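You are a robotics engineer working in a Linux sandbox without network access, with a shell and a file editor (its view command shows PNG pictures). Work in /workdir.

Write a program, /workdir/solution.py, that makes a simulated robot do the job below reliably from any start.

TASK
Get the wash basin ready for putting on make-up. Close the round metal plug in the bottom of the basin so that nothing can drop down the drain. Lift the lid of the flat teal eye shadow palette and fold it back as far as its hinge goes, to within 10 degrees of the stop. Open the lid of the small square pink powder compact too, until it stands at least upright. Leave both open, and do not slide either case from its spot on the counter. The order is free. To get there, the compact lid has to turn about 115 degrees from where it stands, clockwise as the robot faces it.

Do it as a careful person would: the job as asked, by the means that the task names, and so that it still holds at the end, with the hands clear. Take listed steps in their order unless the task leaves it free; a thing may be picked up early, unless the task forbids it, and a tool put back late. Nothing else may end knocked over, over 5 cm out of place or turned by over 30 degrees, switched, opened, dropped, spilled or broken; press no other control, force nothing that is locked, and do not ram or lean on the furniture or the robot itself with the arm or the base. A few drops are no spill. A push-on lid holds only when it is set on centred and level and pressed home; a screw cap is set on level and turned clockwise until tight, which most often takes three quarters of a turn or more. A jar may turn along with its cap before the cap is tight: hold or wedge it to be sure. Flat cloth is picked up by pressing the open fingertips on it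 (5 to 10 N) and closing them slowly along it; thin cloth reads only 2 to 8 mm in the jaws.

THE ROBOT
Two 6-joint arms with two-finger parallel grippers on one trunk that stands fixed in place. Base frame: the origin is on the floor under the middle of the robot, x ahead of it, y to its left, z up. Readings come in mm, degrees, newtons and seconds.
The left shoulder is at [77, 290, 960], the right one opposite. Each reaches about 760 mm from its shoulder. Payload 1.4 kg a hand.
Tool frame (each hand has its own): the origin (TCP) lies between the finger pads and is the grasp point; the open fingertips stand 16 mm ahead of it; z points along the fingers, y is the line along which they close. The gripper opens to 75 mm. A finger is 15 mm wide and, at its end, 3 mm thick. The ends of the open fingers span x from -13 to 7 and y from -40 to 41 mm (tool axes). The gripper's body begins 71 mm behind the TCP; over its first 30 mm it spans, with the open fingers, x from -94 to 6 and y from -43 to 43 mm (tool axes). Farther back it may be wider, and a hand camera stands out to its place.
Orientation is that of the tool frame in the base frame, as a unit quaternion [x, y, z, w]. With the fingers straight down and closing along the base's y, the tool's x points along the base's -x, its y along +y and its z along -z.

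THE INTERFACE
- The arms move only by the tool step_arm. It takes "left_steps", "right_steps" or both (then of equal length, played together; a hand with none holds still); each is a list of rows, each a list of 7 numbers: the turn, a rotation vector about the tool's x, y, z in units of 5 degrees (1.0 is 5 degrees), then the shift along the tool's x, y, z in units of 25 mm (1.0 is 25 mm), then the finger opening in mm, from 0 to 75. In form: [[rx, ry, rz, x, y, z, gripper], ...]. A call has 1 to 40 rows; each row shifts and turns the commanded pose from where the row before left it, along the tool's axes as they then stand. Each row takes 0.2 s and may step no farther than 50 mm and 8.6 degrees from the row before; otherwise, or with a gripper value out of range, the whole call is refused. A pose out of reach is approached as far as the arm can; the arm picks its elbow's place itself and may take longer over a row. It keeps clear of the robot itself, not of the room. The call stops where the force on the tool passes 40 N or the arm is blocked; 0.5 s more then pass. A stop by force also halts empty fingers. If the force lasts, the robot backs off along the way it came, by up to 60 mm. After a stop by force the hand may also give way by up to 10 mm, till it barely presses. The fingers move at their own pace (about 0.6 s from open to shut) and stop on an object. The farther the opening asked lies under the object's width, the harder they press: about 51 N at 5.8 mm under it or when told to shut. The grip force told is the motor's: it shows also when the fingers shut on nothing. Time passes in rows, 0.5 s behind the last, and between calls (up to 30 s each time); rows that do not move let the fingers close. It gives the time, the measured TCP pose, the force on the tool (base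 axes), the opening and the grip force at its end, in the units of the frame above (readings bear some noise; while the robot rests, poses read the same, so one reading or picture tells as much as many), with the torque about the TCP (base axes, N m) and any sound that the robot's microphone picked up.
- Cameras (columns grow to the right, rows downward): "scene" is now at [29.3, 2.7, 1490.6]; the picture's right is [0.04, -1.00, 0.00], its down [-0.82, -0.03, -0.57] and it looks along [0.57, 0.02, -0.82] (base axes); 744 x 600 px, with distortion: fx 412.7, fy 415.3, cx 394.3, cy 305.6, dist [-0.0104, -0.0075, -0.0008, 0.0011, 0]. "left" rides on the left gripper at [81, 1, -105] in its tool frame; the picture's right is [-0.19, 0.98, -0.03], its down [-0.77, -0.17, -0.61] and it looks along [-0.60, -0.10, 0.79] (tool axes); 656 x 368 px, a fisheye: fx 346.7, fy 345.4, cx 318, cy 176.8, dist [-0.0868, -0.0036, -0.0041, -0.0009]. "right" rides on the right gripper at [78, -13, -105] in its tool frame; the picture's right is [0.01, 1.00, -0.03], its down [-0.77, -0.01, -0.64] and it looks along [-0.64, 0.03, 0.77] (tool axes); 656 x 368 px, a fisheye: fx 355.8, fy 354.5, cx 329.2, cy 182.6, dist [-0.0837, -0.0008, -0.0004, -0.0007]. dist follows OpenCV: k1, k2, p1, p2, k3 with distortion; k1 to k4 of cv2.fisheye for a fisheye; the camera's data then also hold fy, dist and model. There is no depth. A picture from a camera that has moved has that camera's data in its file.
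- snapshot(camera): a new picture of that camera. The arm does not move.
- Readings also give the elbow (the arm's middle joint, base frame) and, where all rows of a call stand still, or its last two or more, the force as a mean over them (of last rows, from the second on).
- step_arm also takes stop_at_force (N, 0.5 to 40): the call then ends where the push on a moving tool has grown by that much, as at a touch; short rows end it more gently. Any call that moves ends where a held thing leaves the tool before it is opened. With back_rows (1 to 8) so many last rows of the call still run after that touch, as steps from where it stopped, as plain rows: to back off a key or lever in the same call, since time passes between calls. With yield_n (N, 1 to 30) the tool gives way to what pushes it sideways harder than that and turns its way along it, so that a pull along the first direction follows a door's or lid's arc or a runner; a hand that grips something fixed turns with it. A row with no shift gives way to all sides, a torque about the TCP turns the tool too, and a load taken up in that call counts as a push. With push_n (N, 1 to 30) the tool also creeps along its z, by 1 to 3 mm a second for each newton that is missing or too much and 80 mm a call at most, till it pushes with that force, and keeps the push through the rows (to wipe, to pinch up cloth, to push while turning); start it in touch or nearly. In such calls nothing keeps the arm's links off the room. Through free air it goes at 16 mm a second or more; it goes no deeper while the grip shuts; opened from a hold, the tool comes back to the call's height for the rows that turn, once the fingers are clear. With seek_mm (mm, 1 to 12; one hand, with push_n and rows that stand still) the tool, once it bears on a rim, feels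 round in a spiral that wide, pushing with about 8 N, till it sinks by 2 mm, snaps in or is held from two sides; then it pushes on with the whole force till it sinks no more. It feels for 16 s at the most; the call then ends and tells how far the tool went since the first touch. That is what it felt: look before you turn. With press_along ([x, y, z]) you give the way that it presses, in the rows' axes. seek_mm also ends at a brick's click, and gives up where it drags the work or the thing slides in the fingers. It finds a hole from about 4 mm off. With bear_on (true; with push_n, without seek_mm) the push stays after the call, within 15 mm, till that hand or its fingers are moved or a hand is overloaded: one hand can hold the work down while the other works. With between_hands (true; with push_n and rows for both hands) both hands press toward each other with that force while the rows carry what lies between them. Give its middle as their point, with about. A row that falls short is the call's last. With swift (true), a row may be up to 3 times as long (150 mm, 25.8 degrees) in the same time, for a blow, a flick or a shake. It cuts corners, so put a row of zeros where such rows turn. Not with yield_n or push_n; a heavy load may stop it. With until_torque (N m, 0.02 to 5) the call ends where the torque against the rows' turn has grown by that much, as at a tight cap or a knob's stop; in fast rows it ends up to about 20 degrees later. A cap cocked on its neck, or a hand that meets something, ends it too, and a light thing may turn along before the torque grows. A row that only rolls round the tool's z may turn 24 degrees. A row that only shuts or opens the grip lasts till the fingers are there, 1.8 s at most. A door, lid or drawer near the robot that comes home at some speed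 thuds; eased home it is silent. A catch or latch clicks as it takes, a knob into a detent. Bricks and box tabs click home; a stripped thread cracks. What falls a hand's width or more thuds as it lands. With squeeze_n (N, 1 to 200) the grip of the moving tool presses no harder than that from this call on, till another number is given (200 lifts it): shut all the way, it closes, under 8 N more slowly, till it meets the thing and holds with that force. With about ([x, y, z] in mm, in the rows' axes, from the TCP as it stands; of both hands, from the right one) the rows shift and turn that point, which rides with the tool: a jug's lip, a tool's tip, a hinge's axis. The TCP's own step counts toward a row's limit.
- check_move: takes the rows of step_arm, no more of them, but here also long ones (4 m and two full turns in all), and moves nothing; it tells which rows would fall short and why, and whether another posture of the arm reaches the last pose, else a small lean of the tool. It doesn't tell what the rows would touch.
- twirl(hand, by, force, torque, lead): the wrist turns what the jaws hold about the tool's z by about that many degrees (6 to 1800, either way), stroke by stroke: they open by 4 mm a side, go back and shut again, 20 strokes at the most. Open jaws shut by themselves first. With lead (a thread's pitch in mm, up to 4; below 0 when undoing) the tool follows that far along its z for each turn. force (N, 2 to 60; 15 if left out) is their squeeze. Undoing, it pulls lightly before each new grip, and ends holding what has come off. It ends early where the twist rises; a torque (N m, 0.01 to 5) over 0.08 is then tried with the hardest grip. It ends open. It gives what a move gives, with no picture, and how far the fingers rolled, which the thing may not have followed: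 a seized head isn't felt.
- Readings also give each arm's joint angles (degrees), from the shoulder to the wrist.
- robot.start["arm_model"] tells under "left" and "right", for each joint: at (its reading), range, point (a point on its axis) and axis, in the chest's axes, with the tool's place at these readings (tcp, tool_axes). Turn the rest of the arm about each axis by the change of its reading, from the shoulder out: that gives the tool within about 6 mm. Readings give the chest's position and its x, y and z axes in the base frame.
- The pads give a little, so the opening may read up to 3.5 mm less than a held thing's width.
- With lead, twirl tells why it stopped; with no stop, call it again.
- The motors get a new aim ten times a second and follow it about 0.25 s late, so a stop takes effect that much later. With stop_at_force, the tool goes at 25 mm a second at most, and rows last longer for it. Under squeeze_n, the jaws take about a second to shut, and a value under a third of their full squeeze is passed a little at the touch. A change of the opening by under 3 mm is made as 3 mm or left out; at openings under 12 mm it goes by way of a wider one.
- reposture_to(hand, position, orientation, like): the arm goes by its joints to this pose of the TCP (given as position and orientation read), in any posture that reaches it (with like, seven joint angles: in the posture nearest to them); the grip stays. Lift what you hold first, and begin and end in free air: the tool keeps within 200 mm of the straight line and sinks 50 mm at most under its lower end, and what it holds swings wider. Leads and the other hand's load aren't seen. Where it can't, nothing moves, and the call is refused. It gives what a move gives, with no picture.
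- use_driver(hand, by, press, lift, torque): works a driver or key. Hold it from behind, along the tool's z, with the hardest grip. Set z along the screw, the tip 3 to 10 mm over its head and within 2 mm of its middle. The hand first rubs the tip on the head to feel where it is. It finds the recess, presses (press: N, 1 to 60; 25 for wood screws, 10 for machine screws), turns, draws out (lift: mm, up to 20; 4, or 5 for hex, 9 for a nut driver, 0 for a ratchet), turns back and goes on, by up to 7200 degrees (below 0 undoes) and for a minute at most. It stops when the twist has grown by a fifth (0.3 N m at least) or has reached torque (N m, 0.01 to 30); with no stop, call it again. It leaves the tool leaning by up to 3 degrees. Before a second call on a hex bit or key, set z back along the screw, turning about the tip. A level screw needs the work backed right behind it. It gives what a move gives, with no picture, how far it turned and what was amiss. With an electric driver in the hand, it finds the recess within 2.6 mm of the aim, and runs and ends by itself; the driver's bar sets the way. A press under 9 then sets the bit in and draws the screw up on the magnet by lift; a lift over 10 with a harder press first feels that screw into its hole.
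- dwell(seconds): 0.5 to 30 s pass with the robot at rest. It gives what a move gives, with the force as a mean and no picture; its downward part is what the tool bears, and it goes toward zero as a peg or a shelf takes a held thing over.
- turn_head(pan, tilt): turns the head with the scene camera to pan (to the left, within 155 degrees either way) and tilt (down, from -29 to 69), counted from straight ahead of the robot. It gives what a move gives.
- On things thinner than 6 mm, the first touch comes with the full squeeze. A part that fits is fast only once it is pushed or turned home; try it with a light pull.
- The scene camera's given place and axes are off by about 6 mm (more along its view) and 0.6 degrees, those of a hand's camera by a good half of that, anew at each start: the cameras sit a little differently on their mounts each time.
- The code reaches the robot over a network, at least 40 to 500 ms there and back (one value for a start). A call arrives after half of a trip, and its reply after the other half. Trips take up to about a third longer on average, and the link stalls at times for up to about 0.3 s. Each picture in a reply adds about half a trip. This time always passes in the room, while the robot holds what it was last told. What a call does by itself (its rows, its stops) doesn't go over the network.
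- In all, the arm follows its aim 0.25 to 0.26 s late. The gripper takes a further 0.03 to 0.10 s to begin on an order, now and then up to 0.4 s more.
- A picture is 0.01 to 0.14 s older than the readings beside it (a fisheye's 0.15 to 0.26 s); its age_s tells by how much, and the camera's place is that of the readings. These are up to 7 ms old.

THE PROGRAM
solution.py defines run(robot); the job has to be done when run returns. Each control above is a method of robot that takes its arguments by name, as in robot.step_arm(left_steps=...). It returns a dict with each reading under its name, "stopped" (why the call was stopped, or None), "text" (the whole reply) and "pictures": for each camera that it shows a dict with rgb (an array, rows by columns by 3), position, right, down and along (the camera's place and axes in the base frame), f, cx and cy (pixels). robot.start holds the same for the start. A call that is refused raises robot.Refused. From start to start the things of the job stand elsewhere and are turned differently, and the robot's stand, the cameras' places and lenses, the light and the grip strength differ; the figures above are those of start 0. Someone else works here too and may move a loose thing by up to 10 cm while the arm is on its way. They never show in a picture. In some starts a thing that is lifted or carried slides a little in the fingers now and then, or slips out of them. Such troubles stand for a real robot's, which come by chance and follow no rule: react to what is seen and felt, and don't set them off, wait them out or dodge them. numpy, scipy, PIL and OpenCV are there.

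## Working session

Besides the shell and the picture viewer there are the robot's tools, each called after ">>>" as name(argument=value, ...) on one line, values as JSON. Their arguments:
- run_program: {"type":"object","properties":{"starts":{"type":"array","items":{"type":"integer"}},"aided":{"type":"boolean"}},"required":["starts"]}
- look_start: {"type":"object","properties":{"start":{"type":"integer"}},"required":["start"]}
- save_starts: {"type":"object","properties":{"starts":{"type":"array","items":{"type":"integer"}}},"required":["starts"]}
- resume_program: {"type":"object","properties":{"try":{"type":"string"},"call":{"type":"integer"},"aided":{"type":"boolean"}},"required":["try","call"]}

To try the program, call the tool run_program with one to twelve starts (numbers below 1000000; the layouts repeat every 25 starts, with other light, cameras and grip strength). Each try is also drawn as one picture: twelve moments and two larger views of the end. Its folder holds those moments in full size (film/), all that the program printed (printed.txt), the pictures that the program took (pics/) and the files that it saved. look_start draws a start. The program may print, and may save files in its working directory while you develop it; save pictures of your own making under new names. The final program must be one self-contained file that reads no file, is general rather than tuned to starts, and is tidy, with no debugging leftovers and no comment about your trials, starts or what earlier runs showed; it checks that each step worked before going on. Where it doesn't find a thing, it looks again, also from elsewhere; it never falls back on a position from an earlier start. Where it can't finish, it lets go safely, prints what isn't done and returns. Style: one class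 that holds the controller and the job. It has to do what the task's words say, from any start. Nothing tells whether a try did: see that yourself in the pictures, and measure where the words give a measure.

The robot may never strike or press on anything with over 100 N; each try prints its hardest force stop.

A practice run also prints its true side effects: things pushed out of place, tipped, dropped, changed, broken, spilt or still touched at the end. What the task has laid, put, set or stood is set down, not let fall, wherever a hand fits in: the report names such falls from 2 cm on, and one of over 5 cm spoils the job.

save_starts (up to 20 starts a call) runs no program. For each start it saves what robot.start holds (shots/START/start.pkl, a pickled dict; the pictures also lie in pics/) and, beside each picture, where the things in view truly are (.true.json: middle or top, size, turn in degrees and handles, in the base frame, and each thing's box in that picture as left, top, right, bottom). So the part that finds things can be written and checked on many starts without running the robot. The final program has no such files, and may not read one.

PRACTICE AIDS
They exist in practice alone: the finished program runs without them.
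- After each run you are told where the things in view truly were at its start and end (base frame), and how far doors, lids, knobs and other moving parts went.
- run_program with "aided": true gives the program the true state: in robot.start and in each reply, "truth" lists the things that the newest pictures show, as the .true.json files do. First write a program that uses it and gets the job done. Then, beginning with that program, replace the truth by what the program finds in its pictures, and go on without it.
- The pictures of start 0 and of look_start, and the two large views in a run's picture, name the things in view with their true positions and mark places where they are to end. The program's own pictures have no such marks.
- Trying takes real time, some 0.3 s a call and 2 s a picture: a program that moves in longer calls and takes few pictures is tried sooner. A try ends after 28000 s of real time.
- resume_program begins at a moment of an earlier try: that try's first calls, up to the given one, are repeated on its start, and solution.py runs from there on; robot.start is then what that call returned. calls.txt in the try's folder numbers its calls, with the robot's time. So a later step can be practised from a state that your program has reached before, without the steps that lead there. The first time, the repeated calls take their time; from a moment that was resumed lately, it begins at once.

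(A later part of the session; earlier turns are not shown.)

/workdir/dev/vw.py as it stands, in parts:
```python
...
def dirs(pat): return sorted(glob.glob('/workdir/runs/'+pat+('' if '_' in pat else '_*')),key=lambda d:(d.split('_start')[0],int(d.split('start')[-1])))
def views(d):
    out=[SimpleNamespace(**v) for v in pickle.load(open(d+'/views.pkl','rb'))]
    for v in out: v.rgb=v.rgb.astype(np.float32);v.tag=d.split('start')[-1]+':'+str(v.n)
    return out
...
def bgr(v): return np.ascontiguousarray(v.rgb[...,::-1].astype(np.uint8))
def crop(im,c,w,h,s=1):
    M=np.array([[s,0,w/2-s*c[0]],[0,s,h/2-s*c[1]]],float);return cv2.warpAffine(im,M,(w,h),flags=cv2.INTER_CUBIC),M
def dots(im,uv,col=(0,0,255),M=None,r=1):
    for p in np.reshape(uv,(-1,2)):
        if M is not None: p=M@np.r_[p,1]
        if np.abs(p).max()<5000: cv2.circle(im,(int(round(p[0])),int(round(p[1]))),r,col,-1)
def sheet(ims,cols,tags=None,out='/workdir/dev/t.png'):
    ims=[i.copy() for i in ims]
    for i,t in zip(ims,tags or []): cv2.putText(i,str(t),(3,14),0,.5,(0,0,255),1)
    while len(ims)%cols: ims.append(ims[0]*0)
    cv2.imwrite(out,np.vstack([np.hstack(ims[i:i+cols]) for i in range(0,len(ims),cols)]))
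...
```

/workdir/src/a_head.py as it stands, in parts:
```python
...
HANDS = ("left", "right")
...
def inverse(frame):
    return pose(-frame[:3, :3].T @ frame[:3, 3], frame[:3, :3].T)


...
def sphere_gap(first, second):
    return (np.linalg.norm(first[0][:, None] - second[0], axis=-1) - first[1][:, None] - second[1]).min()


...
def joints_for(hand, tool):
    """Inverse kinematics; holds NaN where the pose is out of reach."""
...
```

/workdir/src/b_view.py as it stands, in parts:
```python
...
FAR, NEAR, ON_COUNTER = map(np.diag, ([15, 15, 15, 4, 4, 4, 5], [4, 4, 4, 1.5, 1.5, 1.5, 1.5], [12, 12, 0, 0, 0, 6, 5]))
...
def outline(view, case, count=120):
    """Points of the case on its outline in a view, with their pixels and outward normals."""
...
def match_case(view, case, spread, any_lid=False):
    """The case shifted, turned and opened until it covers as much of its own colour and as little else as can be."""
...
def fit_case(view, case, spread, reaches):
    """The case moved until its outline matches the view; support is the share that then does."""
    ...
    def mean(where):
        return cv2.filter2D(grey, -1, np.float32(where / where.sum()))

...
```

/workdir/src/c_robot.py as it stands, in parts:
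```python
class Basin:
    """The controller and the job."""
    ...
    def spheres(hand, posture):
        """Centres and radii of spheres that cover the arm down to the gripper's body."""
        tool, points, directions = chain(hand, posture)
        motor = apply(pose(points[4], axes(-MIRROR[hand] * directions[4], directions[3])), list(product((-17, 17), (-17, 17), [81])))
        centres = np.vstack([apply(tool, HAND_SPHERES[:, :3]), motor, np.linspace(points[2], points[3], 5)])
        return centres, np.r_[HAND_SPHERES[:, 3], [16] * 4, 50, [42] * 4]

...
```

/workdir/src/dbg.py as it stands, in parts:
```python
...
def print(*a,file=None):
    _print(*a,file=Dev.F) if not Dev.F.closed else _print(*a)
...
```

View /workdir/runs/067_start8/film.png

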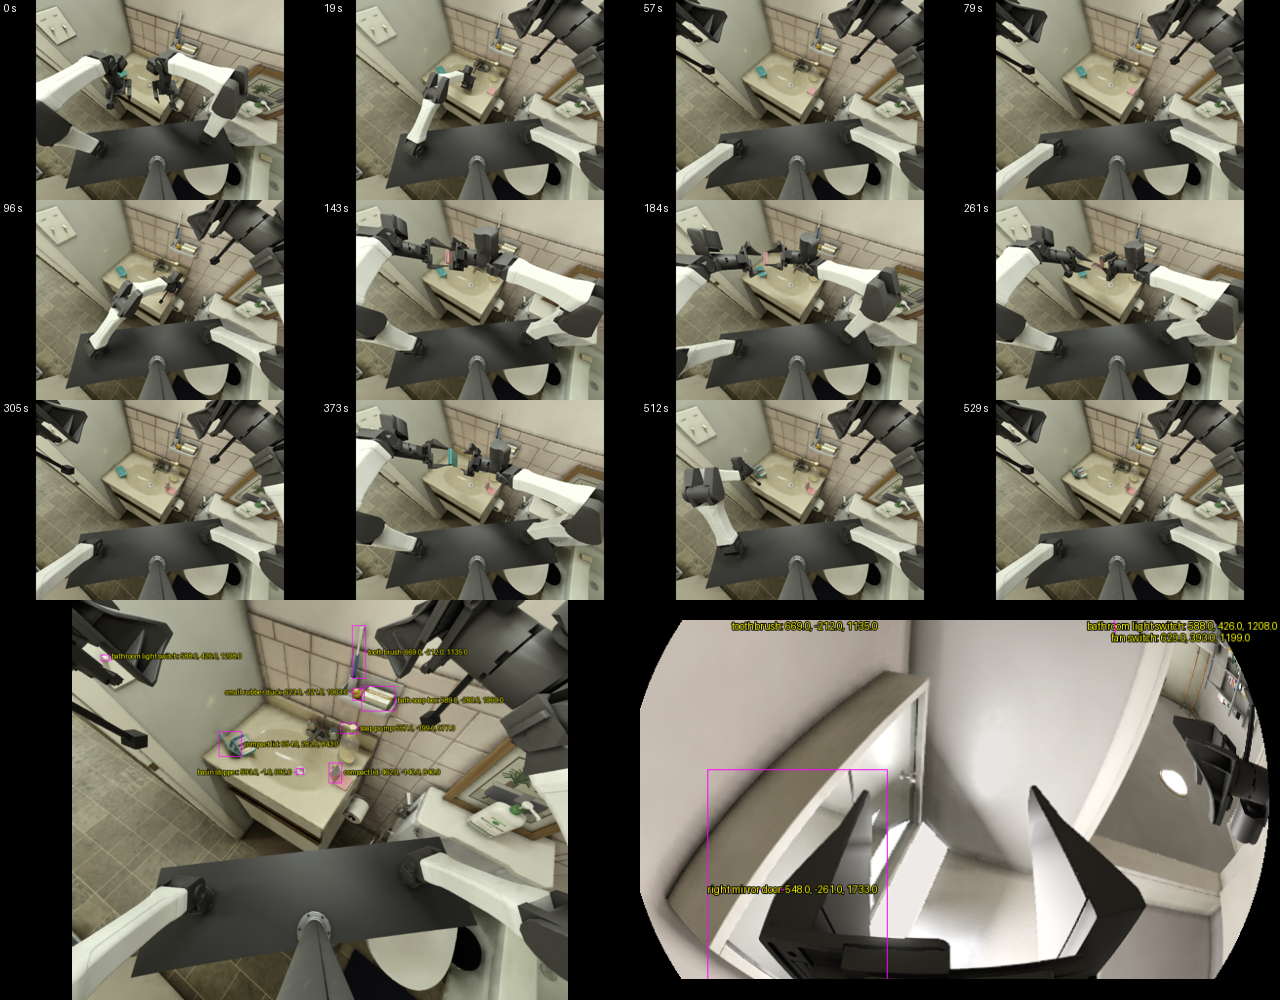

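```bash
cd /workdir && cat dev/fits.py; grep -n ' s sup' runs/067*/track.txt; tail -4 runs/067_start1/track.txt;  tail -4 runs/067_start9/track.txt; sed -n '/^MARK up/,/^DOWN/p' runs/067_start8/track.txt | head -50
```

```text
# fits.py RUN [n ...] : overlays of the tracked fits
exec(open('/workdir/dev/vw.py').read())
d=dirs(sys.argv[1])[-1];V=[v for v in views(d) if (str(v.n) in sys.argv[2:] if sys.argv[2:] else hasattr(v,'guess'))];ims=[]
for v in V:
    im=bgr(v)
    if hasattr(v,'guess'): dots(im,outline(v,SimpleNamespace(**getattr(v,'fit',v.guess)))[1][::2],(0,0,255) if hasattr(v,'fit') else (0,255,255))
    ims.append(cv2.resize(im,(520,292),interpolation=cv2.INTER_AREA) if v.fisheye else crop(im,np.array(im.shape[1::-1])/2-[0,60],520,292,.9)[0])
sheet(ims,min(3,len(ims)),[v.tag for v in V])
runs/067_start1/track.txt:39:126 s sup 0.83 k1.002 L103 [ 0.7  2.4 -0. ] y [ 0 57  0] False 104.7
runs/067_start8/track.txt:55:161 s sup 0.77 k1.048 L112 [ 2.8 -0.2  0. ] y [-1 57  0] False 115.0
runs/067_start8/track.txt:103:294 s sup 0.67 k0.944 L117 [-7.1  0.8 -0. ] y [ 2 57  0] False 115.0
runs/067_start9/track.txt:50:151 s sup 0.90 k1.062 L89 [-3.3 -2.7  0. ] y [ 0 57  0] False 91.4
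runs/067_start9/track.txt:58:171 s sup 0.89 k1.062 L114 [ 0.5  8.3 -0. ] y [ 0 57  0] False 115.0
243 l sup 0.60 k1.037 L115 [  1.5 -61.2  56.1] y [ 0 52 25] 5.4 115.0
248 l sup 0.54 k1.037 L117 [   5.7 -104.   119.9] y [ 0 50 27] 39.4 114.9
DOWN palette 119 lid 117 true 114.9 off [2. 3. 0.] yaw -0.8
Not done: opening the palette, as the scene camera has lost the palette.
323 l sup 0.39 k1.000 L114 [ -7.  -57.   48.2] y [-1 53 23] 5.3 115.0
331 l sup 0.34 k1.000 L117 [  38.7 -100.6   98.3] y [ 0 51 25] 40.3 112.8
DOWN palette 119 lid 117 true 112.8 off [1. 2. 0.] yaw 3.6
Not done: opening the palette, as the scene camera has lost the palette.
MARK up57 57 106.8
SETTING (0, -40, 1) 119 21
59 l sup 0.65 k1.003 L0 [-5.   2.1  5.6] y [ 2 57  0] 58.4 -0.0
61 l sup 0.54 k1.003 L0 [-3.5  1.5  5.5] y [ 0 57 -1] 58.4 -0.0
TAKE compact right [18.  -0.1  6.8] [-29.2   5.   95.5] score 33
64 r sup 0.82 k1.003 L0 [-12.5  -6.5 -57.8] y [-1 57 -3] 74.9 -0.0
66 r sup 0.68 k1.003 L0 [ 18.7  -3.2 -37.4] y [ 1 57 -3] 74.9 -0.0
70 r sup 0.66 k1.003 L0 [ 18.    0.7 -16.9] y [ 0 57 -3] 74.9 -0.0
74 r sup 0.78 k1.003 L0 [22.   2.5  9.9] y [ 1 57 -4] 74.9 -0.0
77 r sup 0.79 k1.003 L0 [20.6  0.2 10.2] y [ 1 57 -3] 55.6 0.0
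80 r sup 0.91 k1.003 L0 [20.5  0.3 10.4] y [ 1 57 -2] 55.6 -0.0
83 r sup 0.99 k1.003 L0 [20.6  0.1  9.6] y [ 1 57 -1] 55.6 -0.0
TAKE compact left [ 0.   1.9 13. ] [-29.2   5.  -95.5] score 36
86 l sup 0.96 k1.003 L0 [29.7  8.4 72.5] y [ 2 57 -1] 74.5 -0.0
88 l sup 0.93 k1.003 L0 [ 6.   1.9 56.1] y [ 1 57  4] 74.5 -0.0
92 l sup 0.97 k1.003 L0 [-0.2  1.3 37. ] y [-1 57  4] 74.5 -0.0
96 l sup 0.97 k1.003 L0 [ 0.9  2.9 14.4] y [ 1 57  3] 74.5 -0.0
99 l sup 0.96 k1.003 L0 [-0.7  1.6 14.1] y [ 0 57  3] 58.1 -0.0
100 TEXT stopped in row 4 (left hand): the held thing left the tool; the commanded pose is now the measured one
Trying again, as the compact has slipped from a hand.
103 r sup 0.79 k1.003 L58 [20.8 -0.3  8.8] y [ 0 57  5] 55.6 -0.0
106 r sup 0.59 k1.003 L60 [20.8  2.3 10. ] y [ 0 57  1] 55.6 0.0
TAKE compact left [  0.  -11.1  47.7] [-64.3 -38.3 -66.3] score 34
109 l sup 0.89 k1.003 L0 [98.  24.  63.7] y [  1  47 -33] 74.9 0.0
Trying again, as the lid doesn't stand as expected.
111 r sup 0.76 k1.003 L0 [20.8  0.1  9.6] y [ 0 57  0] 55.6 0.0
114 r sup 0.95 k1.003 L0 [20.6  0.1  9.2] y [ 1 57  0] 55.3 0.0
TAKE compact left [ 0.   1.8 14.5] [-55.9   4.3 -82.8] score 32
117 l sup 0.93 k1.003 L0 [38.3  6.  75. ] y [ 2 57  2] 74.9 0.0
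119 l sup 0.85 k1.003 L0 [ 5.2  0.8 51.8] y [-1 57  3] 74.9 0.0
123 l sup 0.88 k1.003 L0 [ 2.9  0.4 37.9] y [ 1 57  3] 74.9 0.0
125 l sup 0.97 k1.003 L0 [ 0.1  1.8 13.6] y [ 0 57  4] 74.9 0.0
128 l sup 0.91 k1.003 L0 [ 0.2  1.3 13.7] y [ 1 57  4] 58.4 -0.0
132 r sup 0.90 k1.003 L58 [20.6  0.   9.8] y [ 0 57  1] 55.3 60.8
135 r sup 0.83 k1.003 L58 [20.7  0.2  9.4] y [ 0 57  1] 55.3 60.9
TAKE compact left [  0.  -11.1  47.7] [-64.3 -38.3 -66.3] score 29
138 l sup 0.84 k1.003 L61 [91.3  9.7 60.8] y [  3  47 -33] 74.9 60.9
140 l sup 0.71 k1.003 L62 [47.9 -4.4 58.8] y [ -2  50 -27] 39.9 60.9
142 l sup 0.79 k1.003 L62 [27.7 -6.9 56.2] y [ -1  51 -27] 39.9 61.0
144 l sup 0.73 k1.003 L63 [  3.1 -12.7  48.2] y [  0  51 -27] 39.9 61.0
147 l sup 0.77 k1.003 L62 [  3.4 -12.5  48.5] y [ -1  50 -27] 5.2 61.5
MARK down151 151 281.6
153 l sup 0.77 k1.003 L116 [  3.  -49.1  45.6] y [ 0 51 25] 5.2 115.0
159 l sup 0.89 k1.003 L115 [ 39.6 -72.2  91.2] y [-2 50 27] 40.2 115.0
DOWN compact 119 lid 115 true 115.0 off [ 1. -2.  0.] yaw -0.8
MARK up196 196 355.8
SETTING (0, -55, 1) 119 20
198 l sup 0.53 k0.941 L0 [36.6 -0.2 10.7] y [ 1 57 -1] 65.1 0.0
200 l sup 0.52 k0.941 L0 [36.5 -0.4 11. ] y [ 1 57 -1] 65.1 -0.0
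TAKE palette right [ 0.  -0.1  7.6] [-29.2   5.   95.5] score 36
```

```bash
cd /workdir && cat dev/vw.py; cat > dev/sc.py <<'E'
# sc.py RUN... : the head's views of open cases, refitted
exec(open('/workdir/dev/vw.py').read())
ims=[];tags=[]
for r in sys.argv[1:]:
  for d in dirs(r):
    for v in views(d):
        if v.name=='scene' and hasattr(v,'guess'):
            g=SimpleNamespace(**v.guess)
            rough=match_case(v,g,ON_COUNTER)
            f=fit_case(v,rough,np.clip(ON_COUNTER,-5,5),(5,3,3))
            im=bgr(v);c=outline(v,g)[1].mean(0)
            im,m=crop(im,c,300,300,3.5)
            dots(im,m(outline(v,rough)[1][::2]),(0,255,255));dots(im,m(outline(v,f)[1][::2]),(0,0,255))
            ims.append(im);tags.append(v.tag)
            print(v.tag,'sup %.2f'%f.support,*[(inverse(g.frame)@x.frame)[:2,3].round(1) for x in (rough,f)],rough.lid,f.lid)
sheet(ims,min(4,len(ims)),tags)
E
python dev/sc.py 067
```

```text
import glob,pickle,sys
exec(''.join(open(f).read() for f in sorted(glob.glob('/workdir/src/[a-z]_*.py'))))
np.set_printoptions(precision=1,suppress=True,linewidth=200)
def dirs(pat): return sorted(glob.glob('/workdir/runs/'+pat+('' if '_' in pat else '_*')),key=lambda d:(d.split('_start')[0],int(d.split('start')[-1])))
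def views(d):
    out=[SimpleNamespace(**v) for v in pickle.load(open(d+'/views.pkl','rb'))]
    for v in out: v.rgb=v.rgb.astype(np.float32);v.tag=d.split('start')[-1]+':'+str(v.n)
    return out
def pix(v,P): return project(v,apply(inverse(v.camera),P))
def bgr(v): return np.ascontiguousarray(v.rgb[...,::-1].astype(np.uint8))
def crop(im,c,w,h,s=1):
    M=np.array([[s,0,w/2-s*c[0]],[0,s,h/2-s*c[1]]],float);return cv2.warpAffine(im,M,(w,h),flags=cv2.INTER_CUBIC),M
def dots(im,uv,col=(0,0,255),M=None,r=1):
    for p in np.reshape(uv,(-1,2)):
        if M is not None: p=M@np.r_[p,1]
        if np.abs(p).max()<5000: cv2.circle(im,(int(round(p[0])),int(round(p[1]))),r,col,-1)
def sheet(ims,cols,tags=None,out='/workdir/dev/t.png'):
    ims=[i.copy() for i in ims]
    for i,t in zip(ims,tags or []): cv2.putText(i,str(t),(3,14),0,.5,(0,0,255),1)
    while len(ims)%cols: ims.append(ims[0]*0)
    cv2.imwrite(out,np.vstack([np.hstack(ims[i:i+cols]) for i in range(0,len(ims),cols)]))
def true_case(v,kind):
    t=v.truth[kind[0]+'lid'];c=np.array(t['centre'],float);a=unit(np.array(t['axis'])*[1,1,0])
    s=v.truth.get('powder compact' if kind=='compact' else 'eye shadow palette',{}).get('size')
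    k=s[0]/CASE_SIZE[kind][0] if s else 1
    return SimpleNamespace(kind=kind,scale=k,lid=0,frame=pose(c-15.4*k*Z,axes(Z,a)))
def show_fit(v,c,w=390,h=300,s=1.5):
    P=outline(v,c)[1];im,M=crop(bgr(v),(P.min(0)+P.max(0))/2,w,h,s);dots(im,P[::2],M=M,r=1);return imTraceback (most recent call last):
  File "/workdir/dev/sc.py", line 13, in <module>
    dots(im,m(outline(v,rough)[1][::2]),(0,255,255));dots(im,m(outline(v,f)[1][::2]),(0,0,255))
            ~^^^^^^^^^^^^^^^^^^^^^^^^^^
TypeError: 'numpy.ndarray' object is not callable
```

```bash
cd /workdir && sed -i 's/dots(im,m(outline(v,rough)\[1\]\[::2\]),(0,255,255));dots(im,m(outline(v,f)\[1\]\[::2\]),(0,0,255))/dots(im,outline(v,rough)[1][::3],(0,255,255),m);dots(im,outline(v,f)[1][::3],(0,0,255),m)/' dev/sc.py; python dev/sc.py 067
```

```text
1:126 sup 0.83 [ 2.3 -4.1] [-0.7 -2.4] 98.96243285371567 102.72412851037816
1:250 sup 0.49 [-0.7  5.4] [0.4 5.3] 117.0 117.0
8:161 sup 0.77 [-6.7 -1.1] [-2.8  0.2] 105.76452027106656 112.48853152227944
8:294 sup 0.67 [ 6.5 -1.4] [ 7.2 -0.6] 113.79630141711874 117.0
9:151 sup 0.90 [1.4 0.7] [3.3 2.7] 84.30134418574687 89.13300125475182
9:171 sup 0.89 [-2.3 -9.9] [-0.5 -8.3] 105.63081441464438 114.45798908805014
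9:334 sup 0.37 [-3.4 -4. ] [-3.4 -0.1] 112.54001366910921 115.3324874090186
```

View /workdir/dev/t.png

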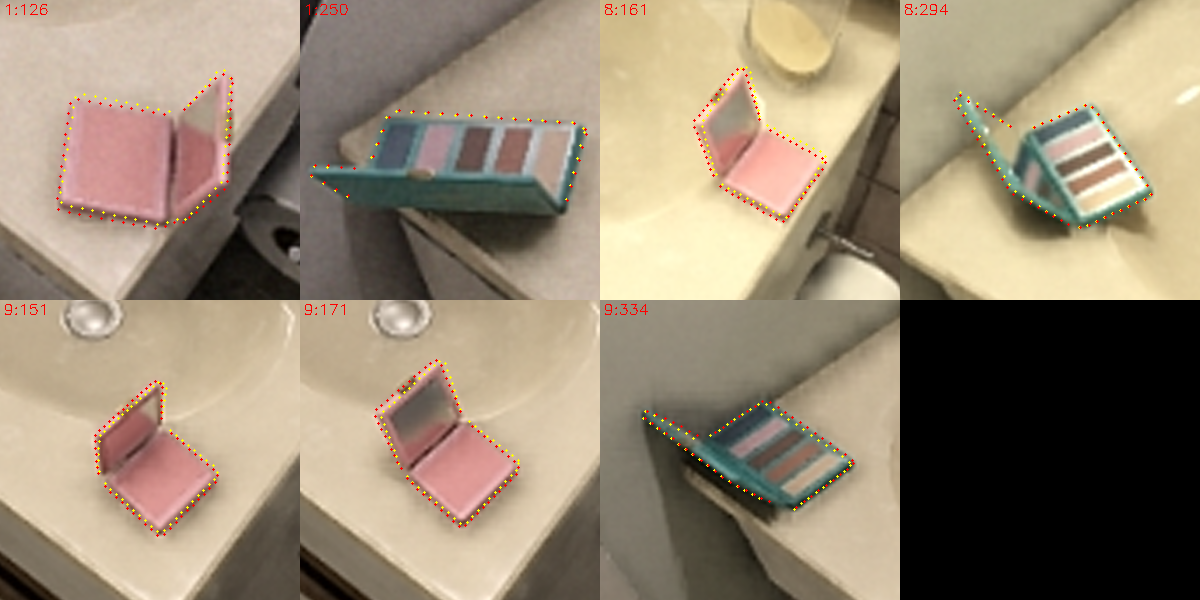

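```bash
cd /workdir && sed -n 10,60p runs/067_start9/track.txt; sed -n '/^SETTING (0, -40/,$p' runs/067_start9/track.txt | sed -n 18,50p
```

```text
53 r sup 0.88 k1.062 L0 [1.7 1.4 6. ] y [57  0 -1] 74.9 -0.0
56 r sup 0.76 k1.055 L0 [-0.2  0.7  5.1] y [57  0 -1] 62.4 -0.0
MARK up59 59 98.1
SETTING (0, 0, 1) 88 -2
61 r sup 0.74 k1.055 L0 [-0.3  0.9  5.3] y [57  0 -1] 62.4 0.0
63 r sup 0.79 k1.055 L0 [-0.1  0.6  5.2] y [57  0 -1] 62.4 -0.0
TAKE compact left [ 0.  -0.2  5.3] [-55.9   4.3  82.8] score 31
66 l sup 0.85 k1.055 L0 [ -1.8 -17.3 -42.7] y [ 3 57 -7] 74.9 -0.0
68 l sup 0.87 k1.055 L0 [  6.8   2.  -31.2] y [-1 57 -2] 74.9 -0.0
72 l sup 0.79 k1.055 L0 [  0.3   1.8 -17.5] y [ 0 57 -1] 74.9 -0.0
74 l sup 0.86 k1.055 L0 [0.  0.4 4.2] y [ 0 57 -1] 74.9 -0.0
Trying again, as the left hand has missed the compact.
78 r sup 0.78 k1.055 L0 [-0.3  0.1  4.5] y [57  0  0] 62.4 -0.0
81 r sup 0.78 k1.055 L0 [-0.5  0.9  5.5] y [57 -1 -2] 62.4 -0.0
TAKE compact left [ 0.  -0.2  5.3] [-55.9   4.3  82.8] score 37
84 l sup 0.80 k1.055 L0 [ -3.9  -2.3 -47.7] y [ 8 57 -1] 74.9 -0.0
86 l sup 0.82 k1.055 L0 [  0.9  -2.5 -31.6] y [ 0 57 -6] 74.9 -0.0
88 l sup 0.82 k1.055 L0 [  1.8  -1.2 -20.1] y [ 0 57 -5] 74.9 -0.0
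92 l sup 0.76 k1.055 L0 [2.4 1.2 5.6] y [ 0 57 -3] 74.9 -0.0
95 l sup 0.72 k1.055 L0 [2.3 1.4 5.3] y [ 0 57 -4] 57.1 0.0
98 l sup 0.79 k1.055 L0 [2.4 1.5 5.1] y [ 0 57 -2] 57.1 -0.0
101 l sup 0.89 k1.055 L0 [2.6 2.1 6. ] y [ 0 57  2] 57.1 -0.0
TAKE compact right [ 0.   1.9 15.5] [-55.9   4.3 -82.8] score 22
104 r sup 0.99 k1.055 L0 [63.8 -1.2 74.4] y [-8 56  8] 74.9 -0.0
106 r sup 0.97 k1.055 L0 [19.7  4.7 54. ] y [ 0 57  3] 74.9 -0.0
108 r sup 0.97 k1.055 L0 [ 0.6  3.3 39.1] y [ 0 57  3] 74.9 -0.0
112 r sup 0.92 k1.055 L0 [ 0.9  1.2 16.3] y [ 0 57  3] 74.9 -0.0
115 r sup 0.86 k1.055 L0 [-0.9  2.7 16.3] y [ 0 57  3] 60.0 -0.0
119 l sup 0.77 k1.055 L58 [2.7 1.9 7.7] y [ 1 57  2] 56.9 62.0
122 l sup 0.74 k1.055 L59 [2.6 2.3 7.3] y [ 1 57  3] 57.1 61.9
TAKE compact right [  0.  -13.5  46.9] [  0.  -50.  -86.6] score 20
125 r sup 0.57 k1.055 L61 [ 44.1  32.5 105.9] y [-10  47 -31] 74.9 61.8
127 r sup 0.59 k1.055 L61 [14.  13.3 71.2] y [  1  51 -27] 39.8 61.8
131 r sup 0.61 k1.055 L62 [13.9 -6.7 64.7] y [  0  51 -27] 39.8 61.7
134 r sup 0.56 k1.055 L61 [  1.7 -12.8  44.5] y [ -1  50 -27] 39.8 61.7
137 r sup 0.54 k1.055 L62 [  1.3 -16.   44.3] y [  0  51 -26] 5.5 61.6
MARK down141 141 245.1
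143 r sup 0.83 k1.055 L116 [  1.9 -46.4  41.4] y [ 1 51 26] 5.5 115.0
149 r sup 0.80 k1.055 L91 [ 21.4 -34.8  99.8] y [ 0 57  3] 40.3 91.4
DOWN compact 88 lid 91 true 91.4 off [-4.  1.  0.] yaw 0.0
151 s sup 0.90 k1.062 L89 [-3.3 -2.7  0. ] y [ 0 57  0] False 91.4
154 r sup 0.68 k1.062 L92 [ 23.3  15.6 129.7] y [ -7  51 -25] 74.9 91.4
156 r sup 0.72 k1.062 L93 [18.6  2.9 93.2] y [  0  53 -23] 0.0 91.4
159 r sup 0.74 k1.062 L93 [16.7 -2.2 78.9] y [  0  53 -23] 0.0 91.4
162 r sup 0.77 k1.062 L93 [  0.5 -11.5  58.2] y [  0  52 -24] 0.0 91.4
164 r sup 0.63 k1.062 L97 [ -4.3 -32.6  59.8] y [  0  52 -24] 0.0 101.5
167 r sup 0.53 k1.062 L109 [ -4.7 -41.6  54.8] y [  0  50 -28] 0.0 115.0
169 r sup 0.69 k1.062 L116 [ 20.3 -23.3 111.5] y [  1  53 -22] 0.0 115.0
171 s sup 0.89 k1.062 L114 [ 0.5  8.3 -0. ] y [ 0 57  0] False 115.0
MARK palette 173 301.6
177 l sup 0.76 k0.965 L0 [-49.2 -39.9  67.8] y [ 41 -23  33] 74.9 -0.0
256 l sup 0.95 k1.000 L0 [21.5 -3.1 39.4] y [ 1 56 11] 74.9 -0.0
259 l sup 0.97 k1.000 L0 [22.7 -1.7 20.9] y [ 0 56 11] 74.9 -0.0
263 l sup 0.96 k1.000 L0 [23.4  0.8 20.9] y [ 1 56 11] 74.9 -0.0
265 l sup 0.94 k1.000 L0 [23.8  1.9 15.6] y [ 0 57  3] 74.9 -0.0
269 l sup 0.96 k1.000 L0 [24.3  2.1 13.3] y [ 0 57  3] 74.9 -0.0
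272 l sup 0.88 k1.000 L0 [24.6 -0.3 12.6] y [-1 57  2] 69.4 0.0
276 r sup 0.76 k1.000 L60 [-1.9  1.1  5.7] y [ 1 57  1] 69.4 73.1
279 r sup 0.65 k1.000 L59 [0.2 2.  3.9] y [ 0 57  3] 69.4 73.2
TAKE palette left [  0.  -13.6  56. ] [-64.3 -38.3 -66.3] score 30
282 l sup 0.68 k1.000 L73 [107.8  16.9  83.8] y [ -7  47 -32] 74.9 73.2
284 l sup 0.63 k1.000 L85 [ 69.  -13.5  76.3] y [  0  55 -17] 40.1 85.8
Trying again, as the left camera has lost the palette.
291 r sup 0.64 k1.000 L60 [0.7 2.2 3.6] y [ 0 57  3] 69.4 108.0
294 r sup 0.67 k1.000 L60 [0.8 1.7 3.5] y [ 1 57  3] 69.4 108.0
TAKE palette left [  0.  -13.6  56. ] [-64.3 -38.3 -66.3] score 32
297 l sup 0.70 k1.000 L108 [112.3  17.3  81.9] y [ -8  47 -32] 74.9 108.0
Trying again, as the lid doesn't stand as expected.
299 r sup 0.56 k1.000 L107 [-0.6  1.6  4.5] y [ 2 57  6] 69.4 108.0
302 r sup 0.65 k1.000 L106 [-1.5  0.6  4.6] y [ 1 57  4] 69.1 108.1
TAKE palette left [  0.  -53.3  57.3] [-64.3  23.1 -73. ] score 38
305 l sup 0.74 k1.000 L108 [127.1 -35.3  83.9] y [-6 56 12] 74.9 108.1
307 l sup 0.69 k1.000 L107 [ 67.6 -56.3  70.2] y [-3 55 17] 40.1 108.1
311 l sup 0.54 k1.000 L105 [ 28.2 -54.1  64.5] y [-1 55 15] 40.1 108.1
314 l sup 0.79 k1.000 L105 [  6.8 -52.4  57.2] y [-2 55 15] 40.1 108.1
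317 l sup 0.42 k1.000 L105 [ -4.8 -52.1  55.8] y [-1 56 14] 5.5 108.3
MARK down321 321 537.8
323 l sup 0.39 k1.000 L114 [ -7.  -57.   48.2] y [-1 53 23] 5.3 115.0
331 l sup 0.34 k1.000 L117 [  38.7 -100.6   98.3] y [ 0 51 25] 40.3 112.8
DOWN palette 119 lid 117 true 112.8 off [1. 2. 0.] yaw 3.6
Not done: opening the palette, as the scene camera has lost the palette.
```

```bash
cd /workdir && cat dev/lg2.py; python dev/lg2.py 067_start9 73 77; python dev/lg2.py 067_start9 92 95; python dev/fits.py 067_start9 74 92 164 167 284 288 287 286
```

```text
exec(open('/workdir/dev/vw.py').read())
d=dirs(sys.argv[1])[-1];L=pickle.load(open(d+'/log.pkl','rb'))
for e in L['log']:
    if int(sys.argv[2])<=e['n']<=int(sys.argv[3]): print(e['n'],e['h'][0],e['tool'][:3,3],'q',e['q'].round(),'lag',e['lag'],e['g'],(e['stop'] or '')[:30])
73 l [ 328.7   -6.6 1159.2] q [ 38. -21. 129. -19.  52. -43.] lag [ 0.1 -0.2 -0.6  0.3 -0.  -0.2] 74.9 
75 l [ 328.1   -6.7 1157.2] q [ 38. -21. 129. -19.  52. -43.] lag [-0.  -0.2 -0.4 -0.6 -0.  -0.1] 48.0 
76 l [ 328.5   -6.7 1158.1] q [ 38. -21. 129. -19.  52. -43.] lag [ 0.  -0.3 -0.4 -0.4  0.  -0.1] 74.9 
77 l [ 340.    54.6 1132.9] q [ 24. -26. 139. -25.  38. -43.] lag [-0.2 -0.2  0.1 -0.2 -0.3  0.3] 74.9 
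93 l [ 395.9  -52.9 1169.8] q [ 41.   4. 130. -65.  60. -75.] lag [-0.  -0.2 -0.6 -0.2 -0.1  0. ] 57.4 
94 l [ 395.9  -52.8 1169.9] q [ 41.   4. 130. -65.  60. -75.] lag [ 0.  -0.1 -0.6 -0.2 -0.   0. ] 57.1 
```

View /workdir/dev/t.png

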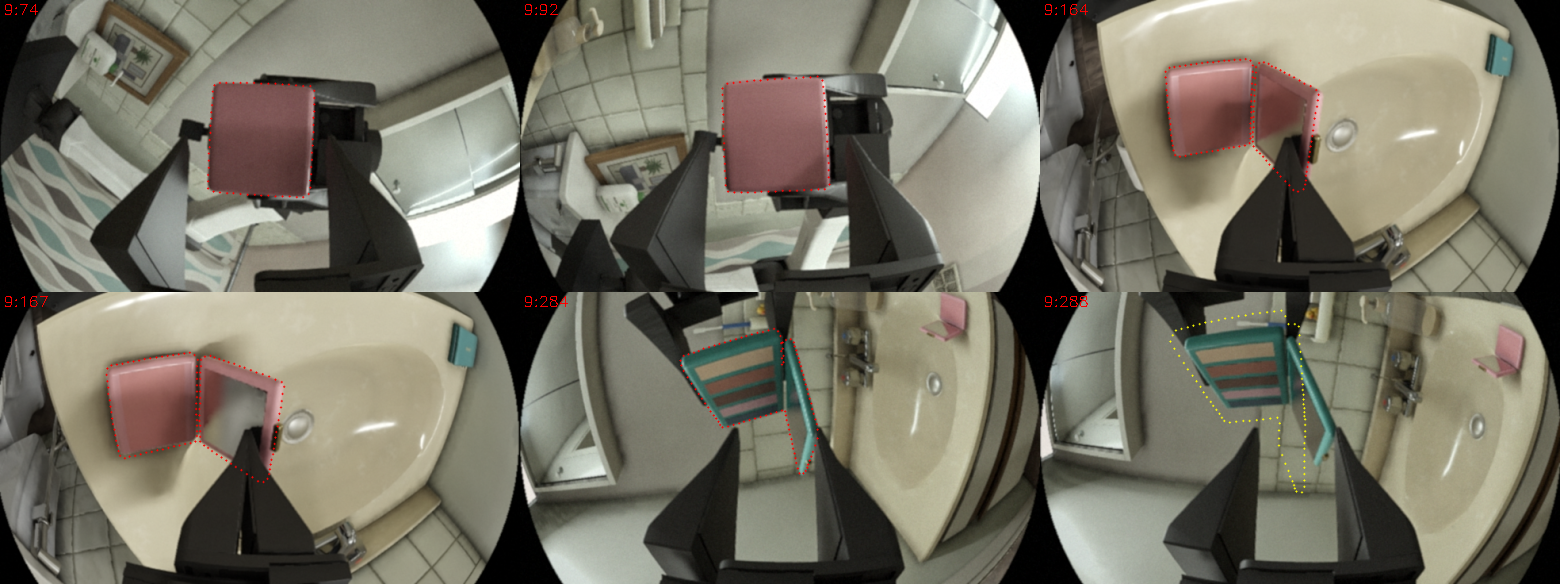

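```bash
cd /workdir && python dev/lg2.py 067_start9 277 293; python - <<'E'
exec(open('/workdir/dev/vw.py').read())
d=dirs('067_start9')[0]
for v in views(d):
    if 279<=v.n<=291:
        q={h:joints_for(h,v.tools[h]) for h in HANDS}
        print(v.n,v.name,v.tools['left'][:3,3],v.tools['right'][:3,3],v.truth['plid']['pivot'],v.truth['plid']['now'],sphere_gap(*[Basin.spheres(h,q[h]) for h in HANDS]))
E
ls runs/067_start9/film; grep -n '^28[0-9]' runs/067_start9/calls.txt
```

```text
277 l [ 352.2  176.5 1356.6] q [ 13. -32.  97.  10.  70.  -1.] lag [-0.9 -0.1 -0.1 -0.2 -0.4  0.6] 74.9 
278 r [ 418.8    2.6 1151.8] q [ 36.  -9. 117.  -8.  63. -81.] lag [-0.4 -0.2 -1.  -0.3 -0.4 -0.4] 69.4 
280 l [ 313.1  114.7 1193. ] q [ 13. -18.  91.  57.  57.  58.] lag [ 0.  -0.   0.3 -0.1 -0.3  0.3] 74.9 
283 l [ 350.8  102.8 1149.9] q [  9. -21. 121.  13.  44.  74.] lag [-0.1  0.6  0.5 -0.9 -0.   0.1] 40.1 
285 l [ 378.2   85.3 1114.8] q [ 10. -12. 133. -20.  40.  91.] lag [ 0.3  0.3  0.4 -2.8  3.3  0.4] 40.1 
286 l [ 380.7   85.6 1117.7] q [ 10. -12. 134. -22.  41.  92.] lag [ 0.2  0.2 -0.2 -2.4  4.2  0. ] 40.1 
287 l [ 381.5   86.7 1119.2] q [ 10. -12. 134. -23.  41.  91.] lag [ 0.3  0.2 -0.4 -2.2  3.7  0.2] 40.3 
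289 l [ 390.3   88.9 1120.5] q [ 10. -12. 134. -24.  44.  92.] lag [ 0.2  0.3 -0.4 -1.3  0.5  0.1] 74.9 
290 l [ 358.3  146.9 1133. ] q [ -2. -22. 138. -18.  33.  89.] lag [-0.1 -0.2  0.6 -0.2 -0.4 -0.2] 74.9 
292 l [ 353.   180.5 1355.4] q [ 11. -32.  98.   9.  69.   0.] lag [ 0.5  0.3 -1.   0.7  0.7 -0.5] 74.9 
293 r [ 412.    22.  1117.1] q [ 40.  -6. 117.  -5.  68. -78.] lag [ 0.3 -0.  -0.2 -0.9  0.5  0.4] 69.4 
279 right [ 352.1  176.8 1356.8] [ 418.8    2.6 1151.8] [411.0, 24.0, 1119.0] 73.2 201.19590692876034
281 left [ 313.1  114.7 1193. ] [ 418.8    2.6 1151.7] [411.0, 24.0, 1119.0] 73.2 129.10695893950611
282 left [ 313.1  114.7 1193. ] [ 418.8    2.6 1151.7] [411.0, 24.0, 1119.0] 73.2 129.10695893950611
284 left [ 350.8  102.8 1149.9] [ 421.    -0.4 1150.9] [415.0, 19.0, 1118.0] 85.8 133.30919157828035
288 left [ 381.5   86.7 1119.2] [ 440.   -20.7 1154. ] [439.0, -4.0, 1121.0] 108.7 147.99410680996397
291 right [ 358.3  146.9 1133. ] [ 421.5    0.4 1153.7] [416.0, 19.0, 1121.0] 108.0 191.76814546013725
00_0s.png
01_19s.png
02_52s.png
03_70s.png
04_109s.png
05_148s.png
06_214s.png
07_268s.png
08_330s.png
09_412s.png
10_544s.png
11_563s.png
280:280 460.5 s step_arm
281:281 460.6 s snapshot
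282:282 460.8 s snapshot
283:283 464.7 s step_arm
284:284 464.8 s snapshot
285:285 468.9 s step_arm
286:286 471.0 s step_arm
287:287 472.8 s step_arm
288:288 472.9 s snapshot
289:289 474.4 s step_arm
```

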